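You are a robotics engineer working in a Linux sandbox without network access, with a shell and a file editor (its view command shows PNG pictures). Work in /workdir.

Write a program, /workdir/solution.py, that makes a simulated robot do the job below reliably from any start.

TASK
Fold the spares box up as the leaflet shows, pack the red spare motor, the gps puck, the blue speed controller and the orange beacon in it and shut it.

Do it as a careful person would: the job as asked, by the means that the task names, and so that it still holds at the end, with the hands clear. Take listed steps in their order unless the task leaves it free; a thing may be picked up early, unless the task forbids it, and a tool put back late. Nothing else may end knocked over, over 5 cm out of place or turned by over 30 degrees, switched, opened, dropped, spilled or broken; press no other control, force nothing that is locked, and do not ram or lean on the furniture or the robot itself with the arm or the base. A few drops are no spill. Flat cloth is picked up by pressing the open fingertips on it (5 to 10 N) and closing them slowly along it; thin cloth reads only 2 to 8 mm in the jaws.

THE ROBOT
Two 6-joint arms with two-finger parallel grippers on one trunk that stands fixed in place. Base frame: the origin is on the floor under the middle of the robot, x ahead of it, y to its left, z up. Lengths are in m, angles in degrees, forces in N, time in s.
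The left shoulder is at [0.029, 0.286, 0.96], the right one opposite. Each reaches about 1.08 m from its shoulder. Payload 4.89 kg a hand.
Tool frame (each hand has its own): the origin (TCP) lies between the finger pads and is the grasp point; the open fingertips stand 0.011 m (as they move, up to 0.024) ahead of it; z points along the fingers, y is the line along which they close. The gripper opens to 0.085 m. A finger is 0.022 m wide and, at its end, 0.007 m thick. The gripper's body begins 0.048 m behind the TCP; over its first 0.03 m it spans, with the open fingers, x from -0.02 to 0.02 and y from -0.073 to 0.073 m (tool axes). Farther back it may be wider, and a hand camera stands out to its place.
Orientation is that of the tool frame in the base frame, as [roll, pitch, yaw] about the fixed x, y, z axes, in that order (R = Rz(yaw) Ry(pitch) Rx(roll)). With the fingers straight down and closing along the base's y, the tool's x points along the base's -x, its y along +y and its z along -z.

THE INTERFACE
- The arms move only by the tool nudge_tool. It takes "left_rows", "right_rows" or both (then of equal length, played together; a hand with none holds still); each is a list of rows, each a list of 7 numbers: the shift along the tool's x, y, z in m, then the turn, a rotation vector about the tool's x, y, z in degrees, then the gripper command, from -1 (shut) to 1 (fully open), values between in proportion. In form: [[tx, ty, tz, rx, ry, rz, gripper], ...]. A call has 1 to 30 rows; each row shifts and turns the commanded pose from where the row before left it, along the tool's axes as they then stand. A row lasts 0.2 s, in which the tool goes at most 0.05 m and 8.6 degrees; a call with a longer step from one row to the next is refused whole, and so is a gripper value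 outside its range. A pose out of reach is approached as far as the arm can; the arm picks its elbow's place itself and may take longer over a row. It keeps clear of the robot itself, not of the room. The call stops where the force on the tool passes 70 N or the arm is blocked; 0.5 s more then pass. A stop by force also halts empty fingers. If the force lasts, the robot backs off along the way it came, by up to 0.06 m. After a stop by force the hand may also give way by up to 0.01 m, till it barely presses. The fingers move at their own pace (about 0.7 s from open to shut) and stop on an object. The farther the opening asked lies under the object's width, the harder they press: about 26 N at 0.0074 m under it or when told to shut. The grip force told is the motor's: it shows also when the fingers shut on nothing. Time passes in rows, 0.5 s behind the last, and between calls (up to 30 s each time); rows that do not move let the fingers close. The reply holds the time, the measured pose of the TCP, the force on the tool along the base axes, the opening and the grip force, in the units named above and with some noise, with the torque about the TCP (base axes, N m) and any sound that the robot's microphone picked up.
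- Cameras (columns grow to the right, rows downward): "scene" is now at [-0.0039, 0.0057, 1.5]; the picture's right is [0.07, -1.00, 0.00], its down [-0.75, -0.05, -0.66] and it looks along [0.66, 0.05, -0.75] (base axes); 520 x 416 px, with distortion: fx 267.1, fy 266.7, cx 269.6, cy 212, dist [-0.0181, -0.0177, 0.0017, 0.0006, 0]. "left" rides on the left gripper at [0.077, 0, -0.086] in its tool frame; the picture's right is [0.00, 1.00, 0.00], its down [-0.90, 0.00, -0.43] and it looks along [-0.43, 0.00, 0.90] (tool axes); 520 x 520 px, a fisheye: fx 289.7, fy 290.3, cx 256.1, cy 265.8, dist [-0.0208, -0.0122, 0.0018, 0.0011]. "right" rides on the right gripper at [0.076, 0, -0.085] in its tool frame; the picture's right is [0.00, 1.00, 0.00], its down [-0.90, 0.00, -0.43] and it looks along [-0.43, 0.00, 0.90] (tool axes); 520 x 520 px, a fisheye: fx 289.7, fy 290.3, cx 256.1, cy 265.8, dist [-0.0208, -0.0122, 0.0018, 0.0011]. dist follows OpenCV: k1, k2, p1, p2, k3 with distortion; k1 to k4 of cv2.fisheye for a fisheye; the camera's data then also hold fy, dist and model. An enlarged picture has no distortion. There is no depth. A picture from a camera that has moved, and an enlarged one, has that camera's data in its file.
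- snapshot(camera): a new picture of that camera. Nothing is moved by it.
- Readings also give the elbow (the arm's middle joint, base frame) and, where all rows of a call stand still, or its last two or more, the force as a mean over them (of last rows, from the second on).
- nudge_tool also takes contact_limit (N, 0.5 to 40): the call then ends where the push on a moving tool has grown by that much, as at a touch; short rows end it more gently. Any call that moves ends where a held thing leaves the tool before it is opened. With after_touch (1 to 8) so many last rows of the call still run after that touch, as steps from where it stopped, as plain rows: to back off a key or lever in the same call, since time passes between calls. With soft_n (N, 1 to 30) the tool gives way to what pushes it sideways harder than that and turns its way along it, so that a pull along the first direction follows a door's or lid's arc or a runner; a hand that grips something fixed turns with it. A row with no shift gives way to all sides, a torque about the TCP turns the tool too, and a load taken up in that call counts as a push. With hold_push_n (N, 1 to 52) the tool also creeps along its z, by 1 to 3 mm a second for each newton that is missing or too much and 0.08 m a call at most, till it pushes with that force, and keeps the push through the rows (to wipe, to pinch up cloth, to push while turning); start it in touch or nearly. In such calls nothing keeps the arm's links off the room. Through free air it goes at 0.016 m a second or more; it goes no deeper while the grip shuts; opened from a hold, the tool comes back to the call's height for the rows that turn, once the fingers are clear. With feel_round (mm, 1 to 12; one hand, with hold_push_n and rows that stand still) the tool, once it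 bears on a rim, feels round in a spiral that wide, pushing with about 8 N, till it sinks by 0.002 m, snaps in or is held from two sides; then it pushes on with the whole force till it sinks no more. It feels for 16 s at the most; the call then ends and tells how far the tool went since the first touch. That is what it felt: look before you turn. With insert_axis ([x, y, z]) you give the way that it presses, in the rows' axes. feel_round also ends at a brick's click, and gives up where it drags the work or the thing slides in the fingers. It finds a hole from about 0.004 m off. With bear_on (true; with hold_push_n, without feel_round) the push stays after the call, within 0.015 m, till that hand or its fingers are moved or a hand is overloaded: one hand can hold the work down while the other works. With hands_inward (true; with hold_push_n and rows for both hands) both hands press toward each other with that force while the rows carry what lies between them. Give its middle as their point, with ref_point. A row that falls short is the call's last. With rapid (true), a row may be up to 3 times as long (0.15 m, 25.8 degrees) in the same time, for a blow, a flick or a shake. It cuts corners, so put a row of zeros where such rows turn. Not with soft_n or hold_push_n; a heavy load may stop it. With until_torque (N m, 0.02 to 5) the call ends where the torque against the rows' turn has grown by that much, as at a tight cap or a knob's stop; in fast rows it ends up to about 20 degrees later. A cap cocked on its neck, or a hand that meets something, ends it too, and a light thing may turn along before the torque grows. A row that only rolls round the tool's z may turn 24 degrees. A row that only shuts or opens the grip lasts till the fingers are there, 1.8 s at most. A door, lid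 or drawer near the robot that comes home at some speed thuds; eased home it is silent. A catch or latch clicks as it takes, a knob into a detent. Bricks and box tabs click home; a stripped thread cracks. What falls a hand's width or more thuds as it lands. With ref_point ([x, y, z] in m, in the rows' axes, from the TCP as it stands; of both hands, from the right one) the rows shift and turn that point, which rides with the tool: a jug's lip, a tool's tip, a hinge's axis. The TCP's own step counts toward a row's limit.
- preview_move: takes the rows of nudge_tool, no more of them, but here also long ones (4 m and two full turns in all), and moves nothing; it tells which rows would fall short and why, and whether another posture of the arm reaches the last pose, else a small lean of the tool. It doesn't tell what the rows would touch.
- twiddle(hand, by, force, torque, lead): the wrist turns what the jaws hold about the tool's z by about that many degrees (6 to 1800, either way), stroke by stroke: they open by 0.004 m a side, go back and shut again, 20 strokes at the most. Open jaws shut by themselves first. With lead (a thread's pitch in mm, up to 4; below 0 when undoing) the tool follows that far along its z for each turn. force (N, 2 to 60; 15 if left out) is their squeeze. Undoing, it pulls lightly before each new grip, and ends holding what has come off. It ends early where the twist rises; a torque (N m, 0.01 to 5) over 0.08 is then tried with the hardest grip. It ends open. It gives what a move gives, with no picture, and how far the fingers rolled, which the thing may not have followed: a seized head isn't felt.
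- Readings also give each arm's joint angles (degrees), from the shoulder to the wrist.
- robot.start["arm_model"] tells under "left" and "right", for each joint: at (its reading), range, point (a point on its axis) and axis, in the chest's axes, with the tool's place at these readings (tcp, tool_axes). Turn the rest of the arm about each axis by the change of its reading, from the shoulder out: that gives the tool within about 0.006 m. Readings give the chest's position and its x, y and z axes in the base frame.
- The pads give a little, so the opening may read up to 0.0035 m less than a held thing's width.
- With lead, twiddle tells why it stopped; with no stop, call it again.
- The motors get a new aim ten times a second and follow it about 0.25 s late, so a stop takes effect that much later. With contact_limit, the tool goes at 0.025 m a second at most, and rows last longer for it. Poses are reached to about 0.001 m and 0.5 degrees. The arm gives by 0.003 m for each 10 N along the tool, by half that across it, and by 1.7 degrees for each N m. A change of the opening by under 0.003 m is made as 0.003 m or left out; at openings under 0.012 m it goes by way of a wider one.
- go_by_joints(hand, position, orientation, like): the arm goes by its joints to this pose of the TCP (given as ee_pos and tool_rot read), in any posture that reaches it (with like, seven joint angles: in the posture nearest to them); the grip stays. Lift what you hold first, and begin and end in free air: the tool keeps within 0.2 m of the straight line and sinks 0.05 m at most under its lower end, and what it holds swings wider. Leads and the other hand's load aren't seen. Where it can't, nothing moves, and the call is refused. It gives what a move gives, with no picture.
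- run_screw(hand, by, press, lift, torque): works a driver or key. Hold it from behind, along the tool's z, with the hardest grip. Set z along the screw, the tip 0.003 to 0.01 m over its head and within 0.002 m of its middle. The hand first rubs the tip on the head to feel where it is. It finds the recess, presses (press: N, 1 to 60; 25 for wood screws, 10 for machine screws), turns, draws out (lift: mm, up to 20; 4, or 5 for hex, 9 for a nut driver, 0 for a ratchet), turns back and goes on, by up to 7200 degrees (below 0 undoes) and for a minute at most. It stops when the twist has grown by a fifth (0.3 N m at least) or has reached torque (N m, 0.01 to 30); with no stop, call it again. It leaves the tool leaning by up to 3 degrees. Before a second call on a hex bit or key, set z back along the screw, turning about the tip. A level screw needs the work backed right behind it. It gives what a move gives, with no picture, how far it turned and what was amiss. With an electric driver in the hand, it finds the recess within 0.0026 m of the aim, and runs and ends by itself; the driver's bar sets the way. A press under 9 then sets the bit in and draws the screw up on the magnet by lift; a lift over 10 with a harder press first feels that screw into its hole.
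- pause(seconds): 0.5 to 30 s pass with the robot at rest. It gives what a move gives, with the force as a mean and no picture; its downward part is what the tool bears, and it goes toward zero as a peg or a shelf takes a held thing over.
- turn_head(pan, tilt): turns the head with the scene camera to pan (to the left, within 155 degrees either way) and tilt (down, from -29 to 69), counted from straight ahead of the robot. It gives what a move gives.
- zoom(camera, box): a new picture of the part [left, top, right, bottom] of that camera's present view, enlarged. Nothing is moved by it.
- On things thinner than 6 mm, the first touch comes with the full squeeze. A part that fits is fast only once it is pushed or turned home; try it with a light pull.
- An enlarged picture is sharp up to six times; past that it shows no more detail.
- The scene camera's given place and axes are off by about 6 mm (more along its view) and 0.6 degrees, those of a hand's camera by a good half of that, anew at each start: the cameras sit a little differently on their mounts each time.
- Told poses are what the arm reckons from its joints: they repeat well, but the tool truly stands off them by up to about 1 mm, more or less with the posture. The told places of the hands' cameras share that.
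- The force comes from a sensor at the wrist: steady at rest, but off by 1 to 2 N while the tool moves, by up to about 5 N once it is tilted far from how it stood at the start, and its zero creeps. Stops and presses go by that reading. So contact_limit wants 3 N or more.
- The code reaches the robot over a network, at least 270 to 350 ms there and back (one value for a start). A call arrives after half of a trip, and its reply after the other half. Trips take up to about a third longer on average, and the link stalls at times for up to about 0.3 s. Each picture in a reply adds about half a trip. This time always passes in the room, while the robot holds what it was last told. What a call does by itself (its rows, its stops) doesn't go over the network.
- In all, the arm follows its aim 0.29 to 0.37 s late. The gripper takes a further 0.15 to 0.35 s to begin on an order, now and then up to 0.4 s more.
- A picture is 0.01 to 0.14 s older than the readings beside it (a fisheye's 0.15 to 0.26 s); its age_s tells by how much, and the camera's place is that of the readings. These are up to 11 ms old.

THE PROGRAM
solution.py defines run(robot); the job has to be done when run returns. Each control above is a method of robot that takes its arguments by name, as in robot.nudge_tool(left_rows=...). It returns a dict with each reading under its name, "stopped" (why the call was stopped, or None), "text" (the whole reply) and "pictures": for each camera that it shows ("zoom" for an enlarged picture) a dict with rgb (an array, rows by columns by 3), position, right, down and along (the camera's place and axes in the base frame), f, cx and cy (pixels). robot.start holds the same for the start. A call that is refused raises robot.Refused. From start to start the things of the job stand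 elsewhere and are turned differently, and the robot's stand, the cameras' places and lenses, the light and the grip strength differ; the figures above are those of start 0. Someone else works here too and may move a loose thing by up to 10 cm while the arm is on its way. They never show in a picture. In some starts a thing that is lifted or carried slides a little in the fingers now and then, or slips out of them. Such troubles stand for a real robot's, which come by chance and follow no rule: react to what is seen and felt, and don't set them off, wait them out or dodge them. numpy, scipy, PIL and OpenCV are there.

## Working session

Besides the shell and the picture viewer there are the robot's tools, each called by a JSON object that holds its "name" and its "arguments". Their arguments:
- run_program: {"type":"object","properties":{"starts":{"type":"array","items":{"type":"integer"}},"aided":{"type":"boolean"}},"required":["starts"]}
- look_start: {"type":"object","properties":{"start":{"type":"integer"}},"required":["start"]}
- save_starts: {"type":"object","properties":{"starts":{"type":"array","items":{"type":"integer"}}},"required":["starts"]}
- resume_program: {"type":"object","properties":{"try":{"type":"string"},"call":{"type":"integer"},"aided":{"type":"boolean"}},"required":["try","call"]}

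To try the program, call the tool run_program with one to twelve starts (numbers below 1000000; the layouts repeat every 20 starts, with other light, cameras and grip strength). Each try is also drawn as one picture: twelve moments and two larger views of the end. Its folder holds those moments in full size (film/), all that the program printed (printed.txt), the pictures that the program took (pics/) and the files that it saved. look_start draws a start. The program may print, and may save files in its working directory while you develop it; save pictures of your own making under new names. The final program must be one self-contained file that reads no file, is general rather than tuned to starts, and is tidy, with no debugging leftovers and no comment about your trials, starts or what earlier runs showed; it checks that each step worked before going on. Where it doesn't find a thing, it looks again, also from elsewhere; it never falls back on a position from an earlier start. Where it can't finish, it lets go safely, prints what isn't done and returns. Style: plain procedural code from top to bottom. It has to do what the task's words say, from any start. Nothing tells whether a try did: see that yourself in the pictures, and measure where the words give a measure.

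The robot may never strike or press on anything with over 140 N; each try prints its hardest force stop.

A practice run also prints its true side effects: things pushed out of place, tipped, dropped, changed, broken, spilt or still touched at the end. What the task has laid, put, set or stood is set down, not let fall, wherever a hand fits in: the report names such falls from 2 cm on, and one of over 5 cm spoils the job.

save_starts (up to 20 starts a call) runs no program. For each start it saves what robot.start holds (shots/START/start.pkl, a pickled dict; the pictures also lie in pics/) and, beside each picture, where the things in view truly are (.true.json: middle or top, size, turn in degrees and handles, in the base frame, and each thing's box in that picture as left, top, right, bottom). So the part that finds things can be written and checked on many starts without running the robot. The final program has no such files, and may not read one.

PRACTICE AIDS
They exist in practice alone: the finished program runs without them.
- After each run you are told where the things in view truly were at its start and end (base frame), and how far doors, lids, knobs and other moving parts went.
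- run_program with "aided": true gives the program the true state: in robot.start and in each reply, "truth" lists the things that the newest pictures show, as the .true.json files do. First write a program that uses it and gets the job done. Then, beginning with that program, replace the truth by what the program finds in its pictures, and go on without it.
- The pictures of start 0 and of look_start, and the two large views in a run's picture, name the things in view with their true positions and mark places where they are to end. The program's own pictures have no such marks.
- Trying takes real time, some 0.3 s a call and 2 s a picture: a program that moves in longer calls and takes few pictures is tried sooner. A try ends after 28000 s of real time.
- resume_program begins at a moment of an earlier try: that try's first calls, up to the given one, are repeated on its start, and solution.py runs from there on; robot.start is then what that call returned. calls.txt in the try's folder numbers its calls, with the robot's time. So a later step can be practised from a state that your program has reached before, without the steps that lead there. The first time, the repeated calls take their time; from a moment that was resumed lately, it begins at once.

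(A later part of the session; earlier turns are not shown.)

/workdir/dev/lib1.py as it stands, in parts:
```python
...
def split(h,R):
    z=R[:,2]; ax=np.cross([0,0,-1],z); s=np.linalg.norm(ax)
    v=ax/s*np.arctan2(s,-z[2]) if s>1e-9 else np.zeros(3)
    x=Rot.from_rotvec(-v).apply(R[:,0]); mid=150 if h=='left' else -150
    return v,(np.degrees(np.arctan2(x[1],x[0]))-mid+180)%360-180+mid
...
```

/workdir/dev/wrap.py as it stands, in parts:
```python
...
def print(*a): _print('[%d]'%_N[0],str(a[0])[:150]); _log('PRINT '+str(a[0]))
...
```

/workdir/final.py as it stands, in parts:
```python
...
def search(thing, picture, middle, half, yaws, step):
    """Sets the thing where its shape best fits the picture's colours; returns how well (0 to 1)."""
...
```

```bash
cd /workdir && awk -F'[][ ]' '$2>=260 && $2<=308' runs/051_start205/log.txt | cut -c1-210
```

```text
[260 565] SPARE red scene1 True at 686,-251 err 2.9,1.9,0.0 true [0.683, -0.253, 0.751] tilt 0
[260 565] SPARE white scene1 True at 585,-297 err 3.9,1.6,0.0 true [0.581, -0.299, 0.749] tilt 0
[260 565] SPARE blue scene1 True at 659,298 err -2.4,-1.8,-1.1 true [0.661, 0.3, 0.748] tilt 0
[260 565] SPARE orange scene1 True at 711,163 err -0.5,1.0,3.8 true [0.711, 0.162, 0.749] tilt 0
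[261 569] move:1523<travel:544 |l 52.5,-338.3,240.5 e -0.2,0.0,0.5 F 0.1,0.1,-0.4 w0 |r -170.0,317.5,74.5 e 0.5,0.1,-0.5 F -0.5,-0.0,0.2 w48
[262 569] SPARE red right1 True at 686,-253 err 2.9,0.2,0.0 true [0.683, -0.253, 0.751] tilt 0
[263 571] move:1523<pick_up:866 |r -169.8,318.6,74.7 e 0.7,-0.5,-0.3 F -0.2,-0.3,0.3 w48
[264 575] move:1523<pick_up:872 |r -170.8,318.8,5.6 e -0.3,-0.3,0.2 F 0.3,0.1,0.8 w48
[265 577] move:1523<pick_up:874 |r -170.3,318.7,2.1 e 0.2,-0.2,-0.5 F 0.2,-0.5,0.8 w28
[266 582] heard: thud in move:486<move:1458
[266 582] move:1519<carry:897 |r -129.3,65.0,91.7 e 0.0,0.0,0.0 F -0.1,-0.1,0.1 w0 TROUBLE stopped in row 18 (right hand): the held thing left the tool 
[266 582] PRINT While packing: stopped in row 18 (right hand): the held thing left the tool.
[267 586] move:1523<travel:544 |l 0.3,-40.0,215.0 e 0.2,-0.0,-0.0 F 0.1,0.0,-0.1 w0 |r 0.3,189.9,214.9 e 0.3,-0.1,-0.1 F -0.1,-0.6,0.5 w0
[270 586] SURVEY ['back'] q0 at 509,63,-178.9 z740.9 front 90/89 top 88/88 inner 91/91 back 42/? flap 57/57 side+ 90/? wing+ 103/101 frontE+ 90/90 backE+ 87/? side- 90/89 wing- 101/100 frontE- 90/90 backE- 88/?
[270 586] SPARE red left1 False true [0.628, -0.035, 0.751] tilt 180
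[270 586] SPARE white left1 False true [0.581, -0.299, 0.749] tilt 0
[270 586] SPARE blue left1 False true [0.661, 0.3, 0.748] tilt 0
[270 586] SPARE orange left1 False true [0.711, 0.162, 0.749] tilt 0
[271 592] move:1523<travel:544 |l 52.8,-337.8,240.3 e 0.4,0.3,0.3 F 0.1,0.4,-0.4 w0 |r 68.2,461.7,240.9 e -0.2,-0.1,0.9 F 0.1,-0.4,0.1 w0
[272 592] SPARE red scene1 True at 636,-35 err 7.6,0.2,0.0 true [0.628, -0.035, 0.751] tilt 180
[272 592] SPARE white scene1 True at 585,-298 err 3.8,1.4,0.0 true [0.581, -0.299, 0.749] tilt 0
[272 592] SPARE blue scene1 True at 659,298 err -2.4,-1.8,-1.1 true [0.661, 0.3, 0.748] tilt 0
[272 592] SPARE orange scene1 True at 711,163 err -0.4,0.9,3.8 true [0.711, 0.162, 0.749] tilt 0
[273 596] move:1523<travel:544 |l 52.7,-338.0,240.3 e 0.3,0.1,0.3 F -0.1,0.1,-0.2 w0 |r -125.1,100.0,116.3 e -0.5,-0.3,1.3 F -0.3,-0.3,0.1 w48
[274 596] SPARE red right1 True at 632,-36 err 4.2,-1.5,0.0 true [0.628, -0.035, 0.751] tilt 180
[275 598] move:1523<pick_up:866 |r -121.0,102.1,114.9 e 0.2,0.2,-0.1 F -0.1,-0.4,0.1 w48
[276 600] move:1523<draw_clear:853 |r -125.0,102.0,112.4 e 0.1,0.0,0.2 F 0.4,-0.4,0.5 w0
[278 612] move:1523<touch_down:580 |r -124.8,102.1,21.0 e 0.3,0.1,0.0 F 0.5,-0.3,1.4 w0 True
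[279 614] move:1523<draw_clear:855 |r -149.8,102.7,18.9 e 0.3,0.2,-2.1 F 0.2,-0.2,0.1 w0
[280 615] move:1523<draw_clear:856 |r -149.7,102.7,79.3 e 0.4,0.2,-1.7 F 0.3,-0.3,-0.1 w0
[280 615] PRINT While packing: the red spare motor had to be drawn clear.
[281 620] move:1523<travel:544 |l -0.6,-40.3,215.5 e -0.7,-0.4,0.5 F -0.4,-0.2,-0.1 w0 |r 0.5,190.1,212.9 e 0.5,0.1,-2.1 F -0.0,-0.5,0.1 w0
[284 620] SURVEY ['back'] q0 at 509,63,-178.9 z740.9 front 90/89 top 88/88 inner 91/91 back 42/? flap 57/57 side+ 90/? wing+ 103/101 frontE+ 90/90 backE+ 87/? side- 90/89 wing- 101/100 frontE- 90/90 backE- 88/?
[284 620] SPARE red left1 False true [0.632, -0.035, 0.751] tilt 161
[284 620] SPARE white left1 False true [0.581, -0.299, 0.749] tilt 0
[284 620] SPARE blue left1 False true [0.661, 0.3, 0.748] tilt 0
[284 620] SPARE orange left1 False true [0.711, 0.162, 0.749] tilt 0
[285 626] move:1523<travel:544 |l 51.6,-337.8,240.1 e -0.7,0.5,0.1 F -0.2,0.3,-0.1 w0 |r 67.7,461.3,240.3 e -0.3,-0.3,0.3 F -0.6,-0.8,0.1 w0
[286 626] SPARE red scene1 True at 637,-34 err 4.7,0.7,0.0 true [0.632, -0.035, 0.751] tilt 161
[286 626] SPARE white scene1 True at 585,-297 err 3.7,1.6,0.0 true [0.581, -0.299, 0.749] tilt 0
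[286 626] SPARE blue scene1 True at 659,298 err -2.5,-1.8,-1.3 true [0.661, 0.3, 0.748] tilt 0
[286 626] SPARE orange scene1 True at 711,163 err -0.5,0.9,3.9 true [0.711, 0.162, 0.749] tilt 0
[287 630] move:1523<travel:544 |l 52.8,-337.5,240.5 e 0.3,0.6,0.5 F -0.2,-0.1,-0.0 w0 |r -124.1,99.9,73.3 e 1.6,0.1,-1.7 F -0.7,-0.7,0.3 w48
[288 630] SPARE red right1 True at 637,-36 err 5.0,-1.0,0.0 true [0.632, -0.035, 0.751] tilt 161
[289 632] move:1523<pick_up:866 |r -125.8,101.3,75.4 e 0.2,-0.0,0.4 F 0.4,-0.3,0.7 w48
[290 634] move:1523<draw_clear:853 |r -129.5,101.5,72.6 e 0.4,0.1,0.4 F 0.6,-0.4,0.3 w0
[291 640] move:1523<touch_down:580 |r -129.7,101.5,22.5 e 0.2,0.1,0.0 F -0.0,-0.2,1.0 w0 True
[292 642] move:1523<draw_clear:855 |r -154.2,101.8,17.3 e 0.7,-0.1,-5.2 F 0.7,-0.1,0.1 w0
[293 644] move:1523<draw_clear:856 |r -154.4,101.8,77.1 e 0.5,-0.1,-5.4 F 0.2,-0.3,-0.5 w0
[293 644] PRINT While packing: the red spare motor had to be drawn clear.
[294 649] move:1523<travel:544 |l 0.4,-40.1,215.3 e 0.3,-0.1,0.3 F -0.1,-0.1,-0.2 w0 |r 0.4,189.9,209.1 e 0.4,0.0,-5.9 F -0.3,-0.9,0.3 w0
[297 649] SURVEY ['back'] q0 at 509,63,-178.9 z740.9 front 90/89 top 88/88 inner 91/91 back 42/? flap 57/57 side+ 90/89 wing+ 103/101 frontE+ 90/90 backE+ 87/? side- 90/? wing- 101/100 frontE- 90/90 backE- 88/?
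[297 649] SPARE red left1 False true [0.632, -0.035, 0.751] tilt 161
[297 649] SPARE white left1 False true [0.581, -0.299, 0.749] tilt 0
[297 649] SPARE blue left1 False true [0.661, 0.3, 0.748] tilt 0
[297 649] SPARE orange left1 False true [0.711, 0.162, 0.749] tilt 0
[298 654] move:1523<travel:544 |l 53.0,-338.4,238.9 e 0.5,-0.2,-1.1 F -0.3,0.7,-0.2 w0 |r 68.0,462.1,241.7 e -0.2,0.3,1.7 F 0.2,-0.7,0.5 w0
[299 654] SPARE red scene1 True at 637,-34 err 4.8,0.8,0.0 true [0.632, -0.035, 0.751] tilt 161
[299 654] SPARE white scene1 True at 585,-297 err 3.7,1.6,0.0 true [0.581, -0.299, 0.749] tilt 0
[299 654] SPARE blue scene1 True at 659,298 err -2.4,-1.9,-1.2 true [0.661, 0.3, 0.748] tilt 0
[299 654] SPARE orange scene1 True at 711,163 err -0.4,0.8,3.8 true [0.711, 0.162, 0.749] tilt 0
[300 659] move:1523<travel:544 |l 52.7,-338.2,239.9 e 0.2,-0.0,-0.1 F -0.3,0.4,-0.5 w0 |r -125.4,99.4,74.6 e 0.3,-0.2,-0.4 F -0.7,-0.6,0.1 w48
[301 659] SPARE red right1 True at 636,-36 err 4.5,-0.8,0.0 true [0.632, -0.035, 0.751] tilt 161
[302 660] move:1523<pick_up:866 |r -125.5,100.3,74.7 e -0.1,-0.9,-0.3 F -0.2,-0.7,0.5 w48
[303 662] move:1523<draw_clear:853 |r -129.0,100.8,71.8 e 0.3,-0.4,-0.4 F 0.1,-0.6,0.2 w0
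[304 669] move:1523<touch_down:580 |r -129.1,100.8,22.6 e 0.2,-0.4,0.0 F 0.1,-0.5,1.2 w0 True
[305 671] move:1523<draw_clear:855 |r -153.9,100.8,18.0 e 0.5,-0.9,-4.6 F 0.4,-0.5,-0.1 w0
[306 672] move:1523<draw_clear:856 |r -153.8,100.8,77.3 e 0.6,-0.9,-5.3 F 0.5,-0.1,-0.3 w0
[306 672] PRINT While packing: the red spare motor had to be drawn clear.
[307 677] move:1523<travel:544 |l 0.0,-40.3,216.1 e -0.0,-0.3,1.1 F -0.2,-0.2,-0.0 w0 |r -0.4,189.6,211.0 e -0.3,-0.5,-4.0 F 0.0,-0.7,0.4 w0
```

```bash
cd /workdir && for r in 115 207 122 124 131 121; do echo == $r; grep -E "DROP|draw_clear:855|touch_down:580|SPARE \w+ (left|right)1 True|pick_up:87[24]|carry:|set_down|PRINT While pack" runs/051_start$r/log.txt | awk '/DROP/{on=1} on' | python3 -c "
import sys,re
last=None
for l in sys.stdin:
    n=l.split()[0]
    if 'DROP' in l: last=l.split()[3]; print(l.strip()[:80]); continue
    if 'SPARE' in l:
        if l.split()[3]==last: s=l[l.index('true'):].strip(); print('   ',n,s) if s!=globals().get('ps') else 0; ps=s
        continue
    if 'draw_clear' in l: print('   ',n,'draw',l.split('|')[1].strip()[:60])
"; done
```

```text
== 115
[302 651] DROP red at -60.1,40.8 z 92
    [308 true [0.565, -0.006, 0.754] tilt 0
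    [316 draw r -40.5,22.4,25.1 e -1.7,-0.0,-0.4 F -2.4,1.7,4.0 w0
    [321 true [0.55, 0.01, 0.754] tilt 0
    [329 draw l -23.9,6.9,22.5 e -0.3,0.0,-2.7 F -0.6,0.6,-0.1 w0
    [334 true [0.549, 0.011, 0.754] tilt 0
    [342 draw l -24.1,6.2,23.6 e -0.5,-0.4,-1.4 F -0.2,0.4,0.2 w0
    [347 true [0.548, 0.012, 0.754] tilt 0
    [355 draw l -22.9,4.9,25.1 e -1.1,0.1,-0.1 F -0.7,1.4,3.1 w0
    [360 true [0.537, 0.024, 0.754] tilt 0
    [376 true [0.468, 0.004, 0.754] tilt 0
[384 833] DROP white at -85.6,38.0 z 92
    [390 true [0.58, -0.001, 0.767] tilt 90
    [398 draw r -42.9,29.1,49.7 e 0.2,-0.1,-1.0 F -0.6,-0.3,-0.1 w0
    [404 true [0.546, 0.008, 0.752] tilt 180
    [412 draw l -33.6,2.9,20.6 e -0.2,0.0,0.0 F -0.1,1.6,2.8 w0
    [417 true [0.541, 0.028, 0.752] tilt 180
    [433 true [0.533, 0.009, 0.752] tilt 180
[441 956] DROP blue at 22.9,-36.4 z 74
    [447 true [0.484, 0.071, 0.751] tilt 0
    [463 true [0.469, 0.068, 0.751] tilt 0
[471 1021] DROP orange at -64.7,-42.8 z 74
    [477 true [0.574, 0.074, 0.752] tilt 0
    [483 draw l -39.5,-31.2,21.7 e -0.5,0.3,0.6 F -1.2,0.3,2.8 w0
    [488 true [0.56, 0.07, 0.752] tilt 0
== 207
[278 596] DROP red at -130.0,346.0 z 44
    [288 true [0.672, -0.285, 0.754] tilt 90
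    [301 true [0.469, 0.019, 0.757] tilt 90
[309 667] DROP white at -130.0,60.7 z 92
    [325 true [0.635, -0.005, 0.749] tilt 0
    [337 true [0.535, 0.026, 0.752] tilt 0
[345 739] DROP blue at 55.5,-97.4 z 74
    [355 true [0.446, 0.218, 0.748] tilt 180
    [367 true [0.47, 0.078, 0.751] tilt 180
[375 805] DROP orange at -36.7,-67.9 z 74
    [381 true [0.558, 0.077, 0.752] tilt 180
    [387 draw l -22.7,-29.8,20.7 e -0.5,0.2,-0.1 F -1.1,-0.2,2.5 w0
    [392 true [0.542, 0.081, 0.752] tilt 180
    [398 draw l -6.2,-34.3,20.6 e 0.3,-0.2,-0.3 F -1.4,0.3,2.4 w0
    [403 true [0.521, 0.086, 0.752] tilt 180
    [409 draw l -43.7,-32.0,20.9 e -0.8,0.1,0.1 F 1.3,-0.5,3.6 w0
    [414 true [0.54, 0.087, 0.752] tilt 180
    [420 draw l -5.5,-25.1,20.7 e -0.5,0.2,0.1 F -1.6,-0.2,2.7 w0
    [425 true [0.525, 0.083, 0.752] tilt 180
    [439 true [0.536, 0.083, 0.752] tilt 180
== 122
[260 583] DROP red at -130.0,256.1 z 116
    [270 true [0.653, -0.193, 0.751] tilt 0
    [282 true [0.487, 0.028, 0.754] tilt 0
[290 652] DROP white at -66.9,35.1 z 92
    [296 true [0.591, 0.03, 0.752] tilt 0
    [304 draw l -40.0,23.8,20.5 e -0.7,0.6,0.2 F -0.2,0.9,2.8 w0
    [309 true [0.57, 0.042, 0.752] tilt 0
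    [317 draw l -29.7,-1.5,20.4 e -0.3,-0.1,-0.2 F 0.1,1.4,3.4 w0
    [322 true [0.559, 0.062, 0.752] tilt 0
    [338 true [0.554, 0.034, 0.752] tilt 0
[346 774] DROP blue at -75.2,-38.7 z 74
    [352 true [0.564, 0.091, 0.751] tilt 180
    [360 draw l -9.2,-31.1,20.1 e -0.6,-0.3,0.0 F -0.0,0.5,3.1 w0
    [365 true [0.543, 0.097, 0.751] tilt 180
    [381 true [0.488, 0.093, 0.751] tilt 180
[389 869] DROP orange at -62.2,-119.6 z 74
    [399 true [0.589, 0.184, 0.749] tilt 0
    [411 true [0.554, 0.093, 0.752] tilt 0
== 124
[276 615] DROP red at 38.0,35.0 z 92
    [282 true [0.475, 0.019, 0.754] tilt 0
    [290 draw l 31.0,12.0,23.4 e -0.2,0.2,-1.6 F 1.0,-0.1,0.4 w0
    [295 true [0.476, 0.026, 0.754] tilt 0
    [311 true [0.478, 0.025, 0.754] tilt 0
    [339 draw r -173.5,193.7,17.9 e 0.7,-0.9,0.1 F 1.7,-0.2,3.2 w0
[374 833] DROP blue at 30.5,-119.7 z 74
    [384 true [0.488, 0.17, 0.748] tilt 0
    [396 true [0.479, 0.082, 0.751] tilt 0
[404 899] DROP orange at -85.1,-117.8 z 74
    [414 true [0.594, 0.162, 0.749] tilt 0
    [418 draw l -77.1,-138.6,18.2 e 0.3,0.2,0.3 F 0.9,0.8,3.0 w0
    [427 true [0.593, 0.184, 0.749] tilt 0
    [440 true [0.545, 0.085, 0.752] tilt 0
== 131
[376 775] DROP red at 18.5,36.2 z 92
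    [382 true [0.504, 0.104, 0.754] tilt 0
    [390 draw l 18.2,10.8,24.8 e 0.5,-0.0,-0.3 F 0.4,1.1,3.3 w0
    [395 true [0.505, 0.123, 0.754] tilt 0
    [411 true [0.486, 0.109, 0.754] tilt 0
[419 868] DROP white at -28.0,29.0 z 92
    [425 true [0.551, 0.112, 0.752] tilt 0
    [433 draw l -29.2,1.5,20.4 e -0.9,-0.3,-0.1 F -0.3,1.7,3.1 w0
    [438 true [0.552, 0.131, 0.752] tilt 0
    [454 true [0.551, 0.113, 0.752] tilt 0
[462 957] DROP blue at 11.0,-95.6 z 74
    [472 true [0.422, 0.254, 0.754] tilt 121
    [484 true [0.492, 0.168, 0.757] tilt 121
[492 1022] DROP orange at -57.3,-55.6 z 74
    [498 true [0.584, 0.152, 0.752] tilt 180
    [504 draw l -41.4,-30.3,20.9 e -0.2,0.6,-0.2 F -0.7,1.3,3.1 w0
    [509 true [0.573, 0.163, 0.752] tilt 180
    [515 draw l -25.1,-36.0,21.1 e -0.6,-1.0,0.1 F -0.5,1.4,2.6 w0
    [520 true [0.562, 0.172, 0.752] tilt 180
    [526 draw l -65.3,-36.4,21.1 e 0.7,-0.1,0.2 F 1.5,0.8,3.8 w0
    [531 true [0.58, 0.177, 0.752] tilt 180
== 121
[273 574] DROP red at 18.1,-61.6 z 74
    [279 true [0.553, -0.051, 0.757] tilt 90
    [295 true [0.535, -0.021, 0.757] tilt 90
[303 636] DROP white at -102.8,-37.4 z 74
    [313 true [0.738, -0.088, 0.749] tilt 180
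    [326 true [0.726, -0.056, 0.749] tilt 0
    [338 true [0.601, -0.024, 0.752] tilt 0
[346 726] DROP blue at -163.4,198.7 z 116
    [362 true [0.73, 0.145, 0.748] tilt 0
    [374 true [0.541, -0.078, 0.751] tilt 0
[382 804] DROP orange at -108.4,28.7 z 92
    [392 true [0.714, -0.01, 0.762] tilt 90
    [404 true [0.601, -0.086, 0.765] tilt 90
```

```bash
cd /workdir && awk -F'[][ ]' '$2>=136 && $2<=240' runs/051_start131/log.txt | grep -v "SPARE\|GOAL" | sed 's/move:15[0-9]*<//' | cut -c1-235
```

```text
[136 290] fold_front:1119 |l -0.2,-38.3,53.3 e -0.1,-0.2,3.3 F 0.2,-2.9,6.4 w0 |r F 5.6,7.3,40.2
[137 291] fold_front:1119 |l -0.3,-35.3,42.1 e -0.2,0.7,2.1 F -0.6,-0.0,5.1 w0 |r F 5.7,7.0,39.8
[138 293] fold_front:1119 |l -0.3,-34.7,32.5 e -0.3,0.3,2.5 F -0.0,0.9,4.8 w0 |r F 5.4,7.1,39.7
[139 294] fold_front:1119 |l -0.7,-36.1,26.4 e -0.6,0.8,2.4 F -0.4,1.2,5.7 w0 |r F 5.5,7.1,40.0
[141 301] fold_front:1121 |l -0.0,-37.4,89.4 e -0.0,-0.4,-0.6 F -0.0,0.2,-0.1 w0 |r F 5.0,6.4,39.5
[142 305] travel:544 |l 0.2,-40.1,185.0 e 0.2,-0.1,-0.0 F -0.3,0.4,0.3 w0 |r -0.4,189.8,179.0 e -0.4,-0.1,-6.0 F -0.0,-0.6,0.4 w0
[145 305] SURVEY ['front', 'top'] q0 at 519,136,180.0 z739.3 front 53/52 top 54/56 inner 19/18 side+ 87/86 frontE+ 92/89 backE+ 87/88 side- 87/87 frontE- 88/87 backE- 87/? ERR 0.7,1.0 max 1.4
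[146 311] travel:544 |l -0.2,-130.2,132.5 e -0.2,-0.7,-0.7 F -2.3,2.6,-0.6 w36 |r 0.4,104.4,139.8 e 0.4,-0.0,-0.1 F 0.2,0.1,0.6 w85
[147 311] locate at 519,136,179.9 z739.3 front 53/52 top 54/56 inner 19/18 side+ 87/86 frontE+ 92/89 backE+ 87/88 side- 87/? frontE- 88/87 backE- 87/86 ERR 0.5,1.1 max 1.6
[148 313] approach:687 |l -0.2,-130.0,88.8 e -0.2,-0.5,-0.1 F -2.0,1.8,-0.2 w36 |r 1.2,104.7,14.5 e 1.2,0.3,-0.3 F 0.4,-0.1,1.0 w85
[149 315] hold_down:570 |r 0.8,104.9,6.7 e 0.8,0.5,0.0 F 0.6,-0.1,1.5 w85 True
[150 317] hold_down:574 |r 0.6,104.4,6.0 e 0.6,1.3,9.3 F 4.9,5.1,21.6 w86
[151 319] hold_down:575 |r 0.3,104.3,5.8 e 0.3,1.2,9.1 F 5.7,6.0,28.9 w86
[152 322] tuck_inner_wall:1136 |l 0.5,-95.2,43.2 e 0.6,-0.7,0.6 F -3.2,1.5,2.0 w36 |r F 4.7,6.0,31.0
[153 324] tuck_inner_wall:1137 |l -0.1,-62.6,50.0 e 0.1,-0.7,0.4 F 0.3,-1.4,0.2 w36 |r F 4.3,5.7,30.9
[154 326] tuck_inner_wall:1139 |l 0.2,-61.0,42.1 e 0.2,-0.2,0.9 F -1.6,-0.4,3.2 w36 |r F 4.2,5.6,31.0
[155 328] tuck_inner_wall:1139 |l 0.0,-60.9,32.7 e 0.1,-0.6,1.9 F -0.6,-1.2,4.7 w36 |r F 4.1,5.0,30.9
[156 330] tuck_inner_wall:1139 |l 0.4,-60.9,22.7 e 0.5,-0.7,1.2 F 0.8,-0.4,4.9 w37 |r F 4.1,5.6,30.8
[157 332] tuck_inner_wall:1139 |l -0.3,-60.9,16.0 e -0.1,-0.7,2.5 F -1.4,-1.2,6.0 w37 |r F 4.1,5.2,30.8
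[158 333] tuck_inner_wall:1139 |l -0.0,-60.9,7.6 e 0.2,-0.8,1.6 F -0.6,-0.5,4.5 w38 |r F 4.1,5.2,30.8
[159 336] tuck_inner_wall:1142 |l 0.2,-63.1,6.5 e 0.3,-0.5,0.5 F -1.6,-0.6,0.8 w34 |r F 4.1,5.3,30.8
[160 337] tuck_inner_wall:1142 |l 0.2,-65.9,6.4 e 0.3,-0.8,0.4 F -1.9,-2.2,0.7 w28 |r F 4.0,5.4,30.8
[161 339] tuck_inner_wall:1142 |l 0.2,-67.1,6.4 e 0.3,0.4,0.4 F 1.4,2.5,0.5 w26 |r F 3.8,5.0,30.6
[162 340] tuck_inner_wall:1142 |l 0.3,-68.7,6.8 e 0.4,1.1,0.8 F 0.9,6.4,0.3 w24 |r F 3.4,3.5,30.3
[163 342] tuck_inner_wall:1143 |l 0.1,-72.2,7.5 e 0.2,0.8,1.0 F -0.6,6.2,1.0 w17 |r F 3.0,1.9,29.9
[164 345] tuck_inner_wall:1145 |l 0.4,-73.4,9.2 e 0.6,-0.2,0.5 F -0.6,1.6,1.5 w44 |r F 2.9,1.9,29.9
[165 347] tuck_inner_wall:1146 |l 0.3,-73.6,84.1 e 0.5,-0.3,0.4 F 0.1,-0.1,-0.1 w44 |r F 3.2,2.1,29.8
[166 352] travel:544 |l 0.8,-41.0,185.0 e 0.9,-1.0,-0.0 F -0.1,-0.1,0.5 w0 |r 0.5,190.7,181.9 e 0.4,0.6,-3.1 F 0.0,0.2,1.1 w0
[169 352] SURVEY ['front'] q0 at 521,137,179.8 z739.3 front 54/52 top 88/58 inner 91/48 side+ 90/86 frontE+ 90/88 backE+ 87/88 side- 90/87 frontE- 90/87 backE- 87/? ERR -0.3,1.1 max 1.3
[169 352] PRINT It did not work to tuck the inner wall in.
[170 357] travel:544 |l 72.2,-262.0,239.4 e 1.0,0.5,-0.6 F -0.3,0.5,0.3 w0 |r 67.5,537.3,238.7 e -1.5,-0.1,-1.3 F 0.2,-0.1,0.5 w0
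[171 357] locate at 521,137,179.8 z739.3 front 54/52 top 88/58 inner 91/48 side+ 90/86 frontE+ 90/88 backE+ 87/88 side- 90/87 frontE- 90/87 backE- 87/? ERR -0.3,0.8 max 1.2
[172 359] travel:544 |l 71.5,-262.5,240.4 e -0.1,-0.2,0.4 F -0.4,0.3,0.3 w0 |r 68.9,537.6,239.9 e -0.3,-0.0,-0.1 F 0.1,-0.2,0.9 w0
[174 359] locate at 521,137,179.8 z739.3 front 54/52 top 88/58 inner 91/48 side+ 90/86 frontE+ 90/88 backE+ 87/88 side- 90/87 frontE- 90/87 backE- 87/? ERR -0.2,1.0 max 1.5
[175 364] travel:544 |l -0.9,-128.6,133.2 e -0.8,-0.2,0.2 F -2.3,2.3,-0.6 w36 |r -0.1,103.8,139.6 e -0.1,-0.5,-0.3 F 0.2,-0.1,0.3 w85
[176 364] locate at 521,137,179.8 z739.3 front 54/52 top 88/58 inner 91/48 side+ 90/? frontE+ 90/88 backE+ 87/88 side- 90/87 frontE- 90/87 backE- 87/86 ERR -0.4,1.2 max 1.3
[177 367] approach:687 |l -1.2,-128.1,90.1 e -1.1,0.3,0.6 F -2.2,2.4,-0.2 w36 |r -0.4,104.9,14.9 e -0.4,0.5,0.1 F 0.6,-0.6,0.7 w85
[178 369] hold_down:570 |r 0.1,104.9,6.5 e 0.1,0.6,0.0 F 0.6,-0.5,1.2 w85 True
[179 370] hold_down:574 |r -0.8,104.4,6.0 e -0.8,1.3,9.5 F 5.1,5.2,21.5 w86
[180 372] hold_down:575 |r -1.0,104.3,5.9 e -1.0,1.2,9.4 F 5.5,6.0,28.2 w86
[181 375] tuck_inner_wall:1136 |l -1.0,-93.7,43.8 e -0.9,0.3,1.0 F -2.1,1.2,0.2 w36 |r F 3.6,5.6,28.4
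[182 378] tuck_inner_wall:1137 |l -1.0,-62.1,51.7 e -0.8,-0.3,2.1 F -1.5,-1.9,0.4 w36 |r F 3.9,5.3,28.4
[183 380] tuck_inner_wall:1139 |l -1.1,-60.9,43.3 e -1.0,-0.1,2.1 F -1.6,-1.6,2.3 w37 |r F 3.9,5.2,28.5
[184 382] tuck_inner_wall:1139 |l -1.1,-60.9,32.9 e -1.0,-0.6,2.1 F -1.2,-2.8,3.3 w37 |r F 3.6,5.0,28.3
[185 383] tuck_inner_wall:1139 |l -1.0,-61.1,23.5 e -0.9,-0.9,2.0 F -1.0,-3.1,4.2 w37 |r F 4.8,6.0,30.5
[186 385] tuck_inner_wall:1139 |l -1.2,-60.9,16.0 e -1.1,-0.8,2.5 F 0.3,-3.7,4.6 w38 |r F 4.3,6.4,30.6
[187 387] tuck_inner_wall:1139 |l -0.3,-61.2,7.6 e -0.3,-1.1,1.6 F 0.4,-4.0,4.3 w38 |r F 4.6,6.1,30.4
[188 389] tuck_inner_wall:1142 |l -0.4,-63.6,6.9 e -0.4,-0.9,0.9 F 0.1,-3.6,1.1 w33 |r F 4.5,6.0,30.7
[189 391] tuck_inner_wall:1142 |l -0.7,-66.3,6.6 e -0.7,-1.1,0.6 F 0.4,-4.2,1.1 w28 |r F 4.4,6.1,30.7
[190 393] tuck_inner_wall:1142 |l -0.6,-68.5,6.5 e -0.7,-1.0,0.5 F 1.0,-4.0,0.7 w23 |r F 4.2,6.0,30.6
[191 395] tuck_inner_wall:1142 |l -0.7,-69.9,6.8 e -0.7,0.1,0.8 F 1.7,-1.9,1.1 w20 |r F 4.1,5.8,30.5
[192 397] tuck_inner_wall:1143 |l -0.7,-72.3,7.5 e -0.7,0.6,1.0 F -0.4,2.9,0.8 w16 |r F 4.0,5.3,30.5
[193 400] tuck_inner_wall:1145 |l -0.6,-72.9,9.7 e -0.6,0.2,1.0 F 0.0,1.6,0.8 w45 |r F 3.8,5.1,30.5
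[194 401] tuck_inner_wall:1146 |l -0.7,-73.3,85.1 e -0.7,-0.2,1.4 F -0.3,0.4,-0.2 w44 |r F 3.0,4.8,29.6
[195 406] travel:544 |l -1.7,-40.6,185.4 e -1.7,-0.7,0.4 F -0.2,-0.1,0.4 w0 |r -0.5,189.8,181.8 e -0.4,-0.2,-3.2 F -0.4,-0.2,1.0 w0
[198 406] SURVEY ['front'] q0 at 521,138,179.8 z739.3 front 54/52 top 88/58 inner 91/54 side+ 90/86 frontE+ 90/88 backE+ 87/88 side- 90/87 frontE- 90/87 backE- 87/86 ERR -0.4,1.1 max 1.4
[198 406] PRINT It did not work to tuck the inner wall in.
[199 412] travel:544 |l 72.3,-261.3,240.1 e 0.6,0.2,0.1 F -0.2,0.4,0.3 w0 |r 69.4,538.8,240.9 e -0.3,0.4,0.9 F -0.1,-0.9,0.9 w0
[200 412] locate at 521,138,179.8 z739.3 front 54/52 top 88/58 inner 91/54 side+ 90/86 frontE+ 90/88 backE+ 87/88 side- 90/87 frontE- 90/87 backE- 87/? ERR -0.4,0.8 max 1.2
[201 414] travel:544 |l 72.1,-261.5,240.1 e -0.1,-0.1,0.1 F 0.3,0.2,0.1 w0 |r 69.2,538.8,239.9 e -0.5,0.3,-0.1 F 0.4,-0.3,1.0 w0
[203 414] locate at 521,138,179.8 z739.3 front 54/52 top 88/58 inner 91/54 side+ 90/86 frontE+ 90/88 backE+ 87/88 side- 90/87 frontE- 90/87 backE- 87/? ERR -0.2,1.2 max 1.7
[204 419] travel:544 |l 0.3,-128.2,133.3 e 0.4,0.0,0.4 F -1.9,1.9,-0.8 w36 |r 1.5,103.7,139.0 e 1.5,-0.7,-0.9 F 0.6,-0.6,0.8 w85
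[205 419] locate at 521,138,179.8 z739.3 front 54/52 top 88/58 inner 91/54 side+ 90/86 frontE+ 90/88 backE+ 87/88 side- 90/? frontE- 90/87 backE- 87/86 ERR -0.1,1.2 max 1.4
[206 421] approach:687 |l 0.0,-127.9,89.9 e 0.1,0.3,0.4 F -2.0,2.0,-0.4 w36 |r 1.4,104.8,13.8 e 1.4,0.5,-1.0 F 0.8,-0.1,0.7 w85
[207 423] hold_down:570 |r 1.3,104.8,6.6 e 1.4,0.5,0.0 F 0.3,-0.4,1.6 w85 True
[208 425] hold_down:574 |r 1.0,104.3,6.1 e 1.0,1.2,9.5 F 5.5,4.5,22.2 w86
[209 426] hold_down:575 |r 0.9,104.2,5.9 e 0.9,1.1,9.3 F 5.9,5.5,28.9 w86
[210 429] tuck_inner_wall:1136 |l 0.5,-93.6,43.6 e 0.6,0.4,0.8 F -2.2,1.3,-0.3 w36 |r F 4.7,5.5,30.6
[211 432] tuck_inner_wall:1137 |l -0.2,-62.3,51.0 e -0.2,-0.3,1.4 F 0.0,-1.8,-0.1 w36 |r F 4.5,5.2,31.0
[212 434] tuck_inner_wall:1139 |l 0.2,-61.5,42.4 e 0.3,-0.6,1.2 F -1.2,-2.3,1.8 w37 |r F 4.1,4.6,31.0
[213 436] tuck_inner_wall:1139 |l 0.0,-60.9,33.2 e 0.1,-0.4,2.4 F -1.1,-3.4,3.6 w37 |r F 4.2,4.9,30.6
[214 438] tuck_inner_wall:1139 |l 0.2,-61.0,23.5 e 0.2,-0.6,2.0 F -0.4,-3.8,4.7 w37 |r F 4.0,5.1,31.2
[215 440] tuck_inner_wall:1139 |l -0.1,-61.3,15.7 e -0.1,-0.9,2.2 F -0.6,-4.0,4.9 w38 |r F 4.4,5.2,30.6
[216 441] tuck_inner_wall:1139 |l 0.5,-61.5,7.2 e 0.5,-1.2,1.2 F -0.7,-4.0,4.2 w38 |r F 3.8,5.1,30.9
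[217 444] tuck_inner_wall:1142 |l 0.3,-63.8,6.2 e 0.2,-1.2,0.2 F 0.6,-3.3,1.2 w33 |r F 3.8,4.9,30.6
[218 446] tuck_inner_wall:1142 |l 0.3,-66.1,6.3 e 0.2,-0.9,0.3 F -1.2,-3.9,1.0 w28 |r F 3.8,5.0,30.7
[219 448] tuck_inner_wall:1142 |l 0.5,-68.7,6.5 e 0.4,-1.0,0.5 F 1.4,-3.9,0.8 w23 |r F 3.6,4.9,30.6
[220 450] tuck_inner_wall:1142 |l 0.3,-70.6,7.1 e 0.2,-0.4,1.1 F -1.4,-1.6,1.0 w19 |r F 3.6,4.7,30.6
[221 452] tuck_inner_wall:1143 |l 0.2,-74.2,7.1 e 0.1,-1.0,0.6 F -1.0,2.3,0.7 w12 |r F 3.4,4.3,30.6
[222 454] tuck_inner_wall:1145 |l 0.5,-73.5,9.4 e 0.5,-0.3,0.7 F -0.6,-0.5,0.3 w44 |r F 3.4,4.2,30.5
[223 456] tuck_inner_wall:1146 |l 0.1,-73.2,84.4 e 0.1,0.0,0.7 F 0.1,-0.1,-0.4 w44 |r F 3.6,4.0,30.2
[224 461] travel:544 |l 0.5,-40.5,185.5 e 0.4,-0.5,0.5 F 0.0,-0.8,0.2 w0 |r 1.1,189.6,182.3 e 1.2,-0.6,-2.7 F -0.3,-0.4,1.2 w0
[227 461] SURVEY ['front'] q0 at 521,139,179.9 z739.3 front 90/90 top 88/70 inner 91/108 side+ 90/88 frontE+ 90/90 backE+ 87/88 side- 90/88 frontE- 90/90 backE- 87/? ERR 0.1,1.1 max 1.6
[228 465] travel:544 |l -0.8,-73.4,86.2 e -0.8,-0.4,0.0 F -0.0,0.5,0.8 w0
[229 465] locate at 521,139,179.9 z739.3 front 90/90 top 88/70 inner 91/108 side+ 90/88 frontE+ 90/90 backE+ 87/88 side- 90/88 frontE- 90/90 backE- 87/86 ERR 0.0,1.1 max 1.5
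[230 467] approach:687 |l -1.6,-73.2,61.4 e -1.5,-0.2,-0.6 F 0.0,0.0,0.6 w0
[231 469] touch_down:580 |l -1.2,-73.1,54.3 e -1.1,-0.1,0.0 F -0.4,0.2,1.6 w0 True
[232 471] press_tabs:1161 |l -1.2,-73.0,53.6 e -1.0,0.0,8.3 F 5.0,-1.5,21.2 w0
[233 473] travel:544 |l 49.0,-73.2,86.1 e -0.9,-0.2,-0.1 F -0.6,-0.0,0.1 w0
[234 473] locate at 521,139,179.9 z739.3 front 90/90 top 88/70 inner 91/107 side+ 90/88 frontE+ 90/90 backE+ 87/88 side- 90/88 frontE- 90/90 backE- 87/86 ERR -0.1,1.1 max 1.5
[235 475] approach:687 |l 48.8,-72.8,61.6 e -1.1,0.2,-0.4 F -0.2,-0.2,0.4 w0
[236 477] touch_down:580 |l 48.9,-72.9,54.3 e -1.0,0.1,0.0 F -0.2,-0.1,1.0 w0 True
[237 479] press_tabs:1161 |l 48.9,-73.2,53.6 e -0.9,-0.2,8.3 F 5.1,-1.6,21.8 w0
[238 481] travel:544 |l -50.4,-73.3,86.5 e -0.3,-0.3,0.3 F 0.1,-0.4,0.3 w0
[239 481] locate at 521,139,179.8 z739.3 front 90/90 top 88/70 inner 91/107 side+ 90/88 frontE+ 90/90 backE+ 87/88 side- 90/88 frontE- 90/90 backE- 87/86 ERR -0.1,1.1 max 1.5
[240 483] approach:687 |l -50.8,-72.9,62.5 e -0.7,0.1,0.5 F 0.1,0.0,0.6 w0
```

```bash
cd /workdir && cat > dev/t23.py <<'E'
import glob,re,sys
for d in sorted(glob.glob('runs/04[4-9]*')+glob.glob('runs/05*')):
    try: L=open(d+'/log.txt').read().splitlines()
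    except: continue
    i=0
    while i<len(L):
        if 'tuck_inner_wall' in L[i] and 'move' in L[i]:
            j=i
            while j<len(L) and ('tuck_inner_wall' in L[j] or 'heard' in L[j]): j+=1
            blk=[l for l in L[i:j] if 'heard' not in l]; clicks=sum(l.count('click') for l in L[i:j])
            prev=[l for l in L[:i] if 'ERR' in l]; nxt=[l for l in L[j:] if 'SURVEY' in l][:1]
            rows=[re.search(r'\|(\w) (\S+) e (\S+) F (\S+) w(\d+)',l) for l in blk]
            if len(rows)>=12:
                z=re.search(r' z(\S+)',prev[-1]).group(1) if prev else '?'; e=re.search(r'ERR (\S+)',prev[-1]).group(1) if prev else '?'
                r=re.search(r'front (\S+) top (\S+) inner (\S+)',nxt[0]).groups() if nxt else ''
                print(d[5:].ljust(13),rows[0].group(1),z,e.ljust(9),'w',' '.join(m.group(5) for m in rows[6:12]),'| tipz',' '.join(m.group(2).split(',')[2] for m in rows[7:12:2]),'| Fy',' '.join(m.group(4).split(',')[1] for m in rows[6:12]),'| c',clicks,' '.join(x.split('/')[1] for x in r))
            i=j
        else: i+=1
E
python3 dev/t23.py
```

```text
050_start115  l 739.9 0.7,-1.0  w 36 31 26 24 20 9 | tipz 5.9 6.4 6.0 | Fy 2.8 2.1 3.5 7.4 6.4 0.1 | c 0 90 80 99
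050_start205  l 740.9 -0.6,0.1  w 37 34 28 23 17 9 | tipz 6.4 6.4 6.3 | Fy -0.6 -3.4 0.8 2.2 0.1 -1.2 | c 0 90 79 100
050_start213  l 739.9 0.2,-0.3  w 37 32 27 26 21 9 | tipz 6.2 6.0 6.4 | Fy 2.6 4.4 6.0 10.5 9.5 3.9 | c 0 90 80 99
050_start218  l 740.6 0.9,-0.9  w 36 32 26 16 18 9 | tipz 5.9 5.6 6.1 | Fy 2.6 3.9 5.7 3.7 5.1 4.0 | c 0 90 79 100
051_start115  l 739.6 1.1,-0.8  w 36 31 26 24 19 9 | tipz 5.4 6.3 6.3 | Fy 2.7 2.1 3.0 7.3 6.0 -0.7 | c 0 90 80 99
051_start121  r 740.5 0.5,-0.6  w 36 32 26 25 19 9 | tipz 6.5 7.2 6.3 | Fy 2.4 3.4 2.7 8.1 6.3 0.9 | c 0 90 80 100
051_start122  l 740.1 0.5,-0.1  w 36 32 27 25 20 9 | tipz 6.5 7.1 7.0 | Fy 1.6 -2.1 2.1 6.0 3.4 -0.4 | c 0 90 80 99
051_start124  l 740.0 -0.9,1.0  w 36 32 26 25 19 9 | tipz 5.4 6.2 6.4 | Fy 2.3 3.2 1.7 5.9 2.7 -1.5 | c 0 90 80 99
051_start131  l 739.3 0.5,1.1   w 38 34 28 26 24 17 | tipz 6.5 6.4 7.5 | Fy -0.5 -0.6 -2.2 2.5 6.4 6.2 | c 0 52 58 48
051_start131  l 739.3 -0.4,1.2  w 38 33 28 23 20 16 | tipz 6.9 6.5 7.5 | Fy -4.0 -3.6 -4.2 -4.0 -1.9 2.9 | c 0 52 58 54
051_start131  l 739.3 -0.1,1.2  w 38 33 28 23 19 12 | tipz 6.2 6.5 7.1 | Fy -4.0 -3.3 -3.9 -3.9 -1.6 2.3 | c 0 90 70 108
051_start131  l 739.3 -0.3,1.2  w 37 32 27 23 17 9 | tipz 6.2 7.3 7.0 | Fy -3.6 -2.9 -2.2 -1.9 -1.4 -2.4 | c 0 90 77 102
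051_start205  l 740.9 -0.8,0.4  w 37 30 27 24 19 9 | tipz 6.6 6.7 7.8 | Fy -0.7 -2.9 -0.9 2.3 2.3 -0.3 | c 0 90 80 99
```

```bash
cd /workdir && cat > dev/t23.py <<'E'
import glob,re,sys
for d in sorted(glob.glob(sys.argv[1] if len(sys.argv)>1 else 'runs/0[45]*')):
    try: L=open(d+'/log.txt').read().splitlines()
    except: continue
    i=0
    while i<len(L):
        if 'tuck_inner_wall' in L[i] and '|' in L[i]:
            j=i
            while j<len(L) and 'travel' not in L[j]: j+=1
            blk=[l for l in L[i:j] if 'tuck_inner' in l and '|' in l]; clicks=sum(l.count('click') for l in L[i:j])
            prev=[l for l in L[:i] if 'ERR' in l]; nxt=[l for l in L[j:] if 'SURVEY' in l][:1]
            rows=[re.search(r'\|(\w) (\S+) e (\S+) F (\S+) w(\d+)',l) for l in blk]
            if len(rows)>=12 and d>='runs/043':
                z=re.search(r' z(\S+)',prev[-1]).group(1) if prev else '?'; e=re.search(r'ERR (\S+)',prev[-1]).group(1) if prev else '?'
                r=re.search(r'front (\S+) top (\S+) inner (\S+)',nxt[0]).groups() if nxt else ''
                print(d[5:].ljust(13),rows[0].group(1),z,e.ljust(9),'w',' '.join(m.group(5) for m in rows[6:12]),'| z',' '.join(m.group(2).split(',')[2] for m in rows[7:12:2]),'| Fy',' '.join('%.0f'%float(m.group(4).split(',')[1]) for m in rows[6:12]),'|',' '.join(x.split('/')[1] for x in r))
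            i=j
        else: i+=1
E
python3 dev/t23.py
```

```text
043_start11   l 739.9 0.7,-0.1  w 36 36 37 36 37 32 | z 32.1 15.0 6.0 | Fy -1 -0 0 1 1 3 | 90 79 100
043_start17   l 740.0 -0.8,0.2  w 36 36 36 37 37 32 | z 32.9 17.0 7.8 | Fy -2 -2 -1 -2 -1 -2 | 90 80 99
043_start8    l 740.2 -1.0,1.6  w 36 37 37 37 37 32 | z 32.9 15.5 6.5 | Fy -1 -2 -1 -2 -1 -4 | 90 80 99
044_start20   l 739.9 -0.9,0.5  w 36 36 36 37 37 33 | z 33.1 16.2 6.6 | Fy -0 -0 -1 -0 -0 -1 | 90 80 99
044_start21   l 739.9 -1.3,-0.2 w 36 36 37 37 38 31 | z 32.9 15.9 5.7 | Fy -1 -0 0 -1 -0 2 | 90 80 99
044_start22   l 740.0 -0.1,-0.2 w 36 36 36 36 37 32 | z 32.5 16.3 6.7 | Fy -1 -0 -0 -1 -0 2 | 90 80 99
044_start23   l 739.9 -1.3,0.5  w 36 36 36 37 37 28 | z 32.9 16.3 6.4 | Fy -0 0 -0 -1 0 -4 | 90 80 99
044_start24   l 740.0 -0.9,1.1  w 36 37 38 38 38 33 | z 32.9 15.6 6.6 | Fy -2 -3 -3 -1 -1 -1 | 90 80 99
044_start25   l 740.5 -1.1,0.9  w 36 36 37 37 38 33 | z 31.8 14.7 4.9 | Fy -1 -1 -0 -0 0 2 | 90 80 99
044_start26   l 739.6 1.8,0.2   w 36 36 36 37 37 32 | z 32.4 16.6 6.3 | Fy -0 -0 -0 -1 1 1 | 90 79 100
044_start27   l 740.3 0.1,-0.3  w 36 36 36 37 37 32 | z 31.9 15.9 6.0 | Fy -1 -0 -1 -1 -0 2 | 90 79 100
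044_start29   l 740.2 0.0,-1.1  w 36 36 36 36 36 32 | z 33.2 15.4 6.2 | Fy 0 1 2 2 4 5 | 90 80 99
044_start30   l 739.7 -0.6,-0.0 w 36 36 36 37 37 32 | z 33.2 16.0 6.2 | Fy -1 -2 -1 -2 -1 -2 | 90 79 100
044_start32   l 740.3 -0.2,0.5  w 36 36 36 36 37 32 | z 32.0 15.7 6.3 | Fy -1 -1 -0 -0 0 -1 | 90 80 99
044_start33   l 740.1 0.2,0.8   w 36 36 36 37 37 32 | z 31.8 15.3 6.4 | Fy -1 -0 -0 -1 1 -1 | 90 80 99
050_start115  l 739.9 0.7,-1.0  w 36 31 26 24 20 9 | z 5.9 6.4 6.0 | Fy 3 2 4 7 6 0 | 90 80 99
050_start200  r 740.0 -1.6,1.1  w 37 33 30 24 19 9 | z 5.5 5.5 6.0 | Fy -3 -4 -8 -5 -3 -5 | 90 79 100
050_start205  l 740.9 -0.6,0.1  w 37 34 28 23 17 9 | z 6.4 6.4 6.3 | Fy -1 -3 1 2 0 -1 | 90 79 100
050_start206  l 739.9 0.1,0.0   w 38 33 27 26 23 14 | z 5.5 6.3 6.5 | Fy 0 2 2 6 7 4 | 89 71 102
050_start206  l 739.9 0.0,0.6   w 67 68 68 67 66 64 | z 6.1 5.2 5.7 | Fy 1 0 0 0 0 0 | 48 57 58
050_start206  l 739.9 -0.4,-0.1 w 37 32 26 22 18 9 | z 6.0 5.8 6.0 | Fy -1 -1 2 -0 1 -0 | 90 77 102
050_start207  l 740.8 0.4,-0.2  w 37 32 27 26 21 9 | z 5.6 6.0 5.9 | Fy 1 3 -0 7 5 -1 | 90 80 99
050_start213  l 739.9 0.2,-0.3  w 37 32 27 26 21 9 | z 6.2 6.0 6.4 | Fy 3 4 6 10 10 4 | 90 80 99
050_start218  l 740.6 0.9,-0.9  w 36 32 26 16 18 9 | z 5.9 5.6 6.1 | Fy 3 4 6 4 5 4 | 90 79 100
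050_start219  l 741.3 -1.6,-0.3 w 36 30 27 22 17 9 | z 7.2 6.3 7.5 | Fy 2 -0 -1 2 2 -0 | 90 78 101
051_start115  l 739.6 1.1,-0.8  w 36 31 26 24 19 9 | z 5.4 6.3 6.3 | Fy 3 2 3 7 6 -1 | 90 80 99
051_start121  r 740.5 0.5,-0.6  w 36 32 26 25 19 9 | z 6.5 7.2 6.3 | Fy 2 3 3 8 6 1 | 90 80 100
051_start122  l 740.1 0.5,-0.1  w 36 32 27 25 20 9 | z 6.5 7.1 7.0 | Fy 2 -2 2 6 3 -0 | 90 80 99
051_start124  l 740.0 -0.9,1.0  w 36 32 26 25 19 9 | z 5.4 6.2 6.4 | Fy 2 3 2 6 3 -2 | 90 80 99
051_start131  l 739.3 0.5,1.1   w 38 34 28 26 24 17 | z 6.5 6.4 7.5 | Fy -0 -1 -2 2 6 6 | 52 58 48
051_start131  l 739.3 -0.4,1.2  w 38 33 28 23 20 16 | z 6.9 6.5 7.5 | Fy -4 -4 -4 -4 -2 3 | 52 58 54
051_start131  l 739.3 -0.1,1.2  w 38 33 28 23 19 12 | z 6.2 6.5 7.1 | Fy -4 -3 -4 -4 -2 2 | 90 70 108
051_start131  l 739.3 -0.3,1.2  w 37 32 27 23 17 9 | z 6.2 7.3 7.0 | Fy -4 -3 -2 -2 -1 -2 | 90 77 102
051_start200  r 740.0 -1.4,0.7  w 37 33 26 23 19 9 | z 6.4 7.0 7.4 | Fy -1 -3 -4 -4 -0 -4 | 90 74 104
051_start205  l 740.9 -0.8,0.4  w 37 30 27 24 19 9 | z 6.6 6.7 7.8 | Fy -1 -3 -1 2 2 -0 | 90 80 99
051_start207  l 740.8 0.2,-0.4  w 36 32 26 25 20 9 | z 6.0 6.4 6.3 | Fy 2 2 3 8 6 -0 | 90 80 99
```

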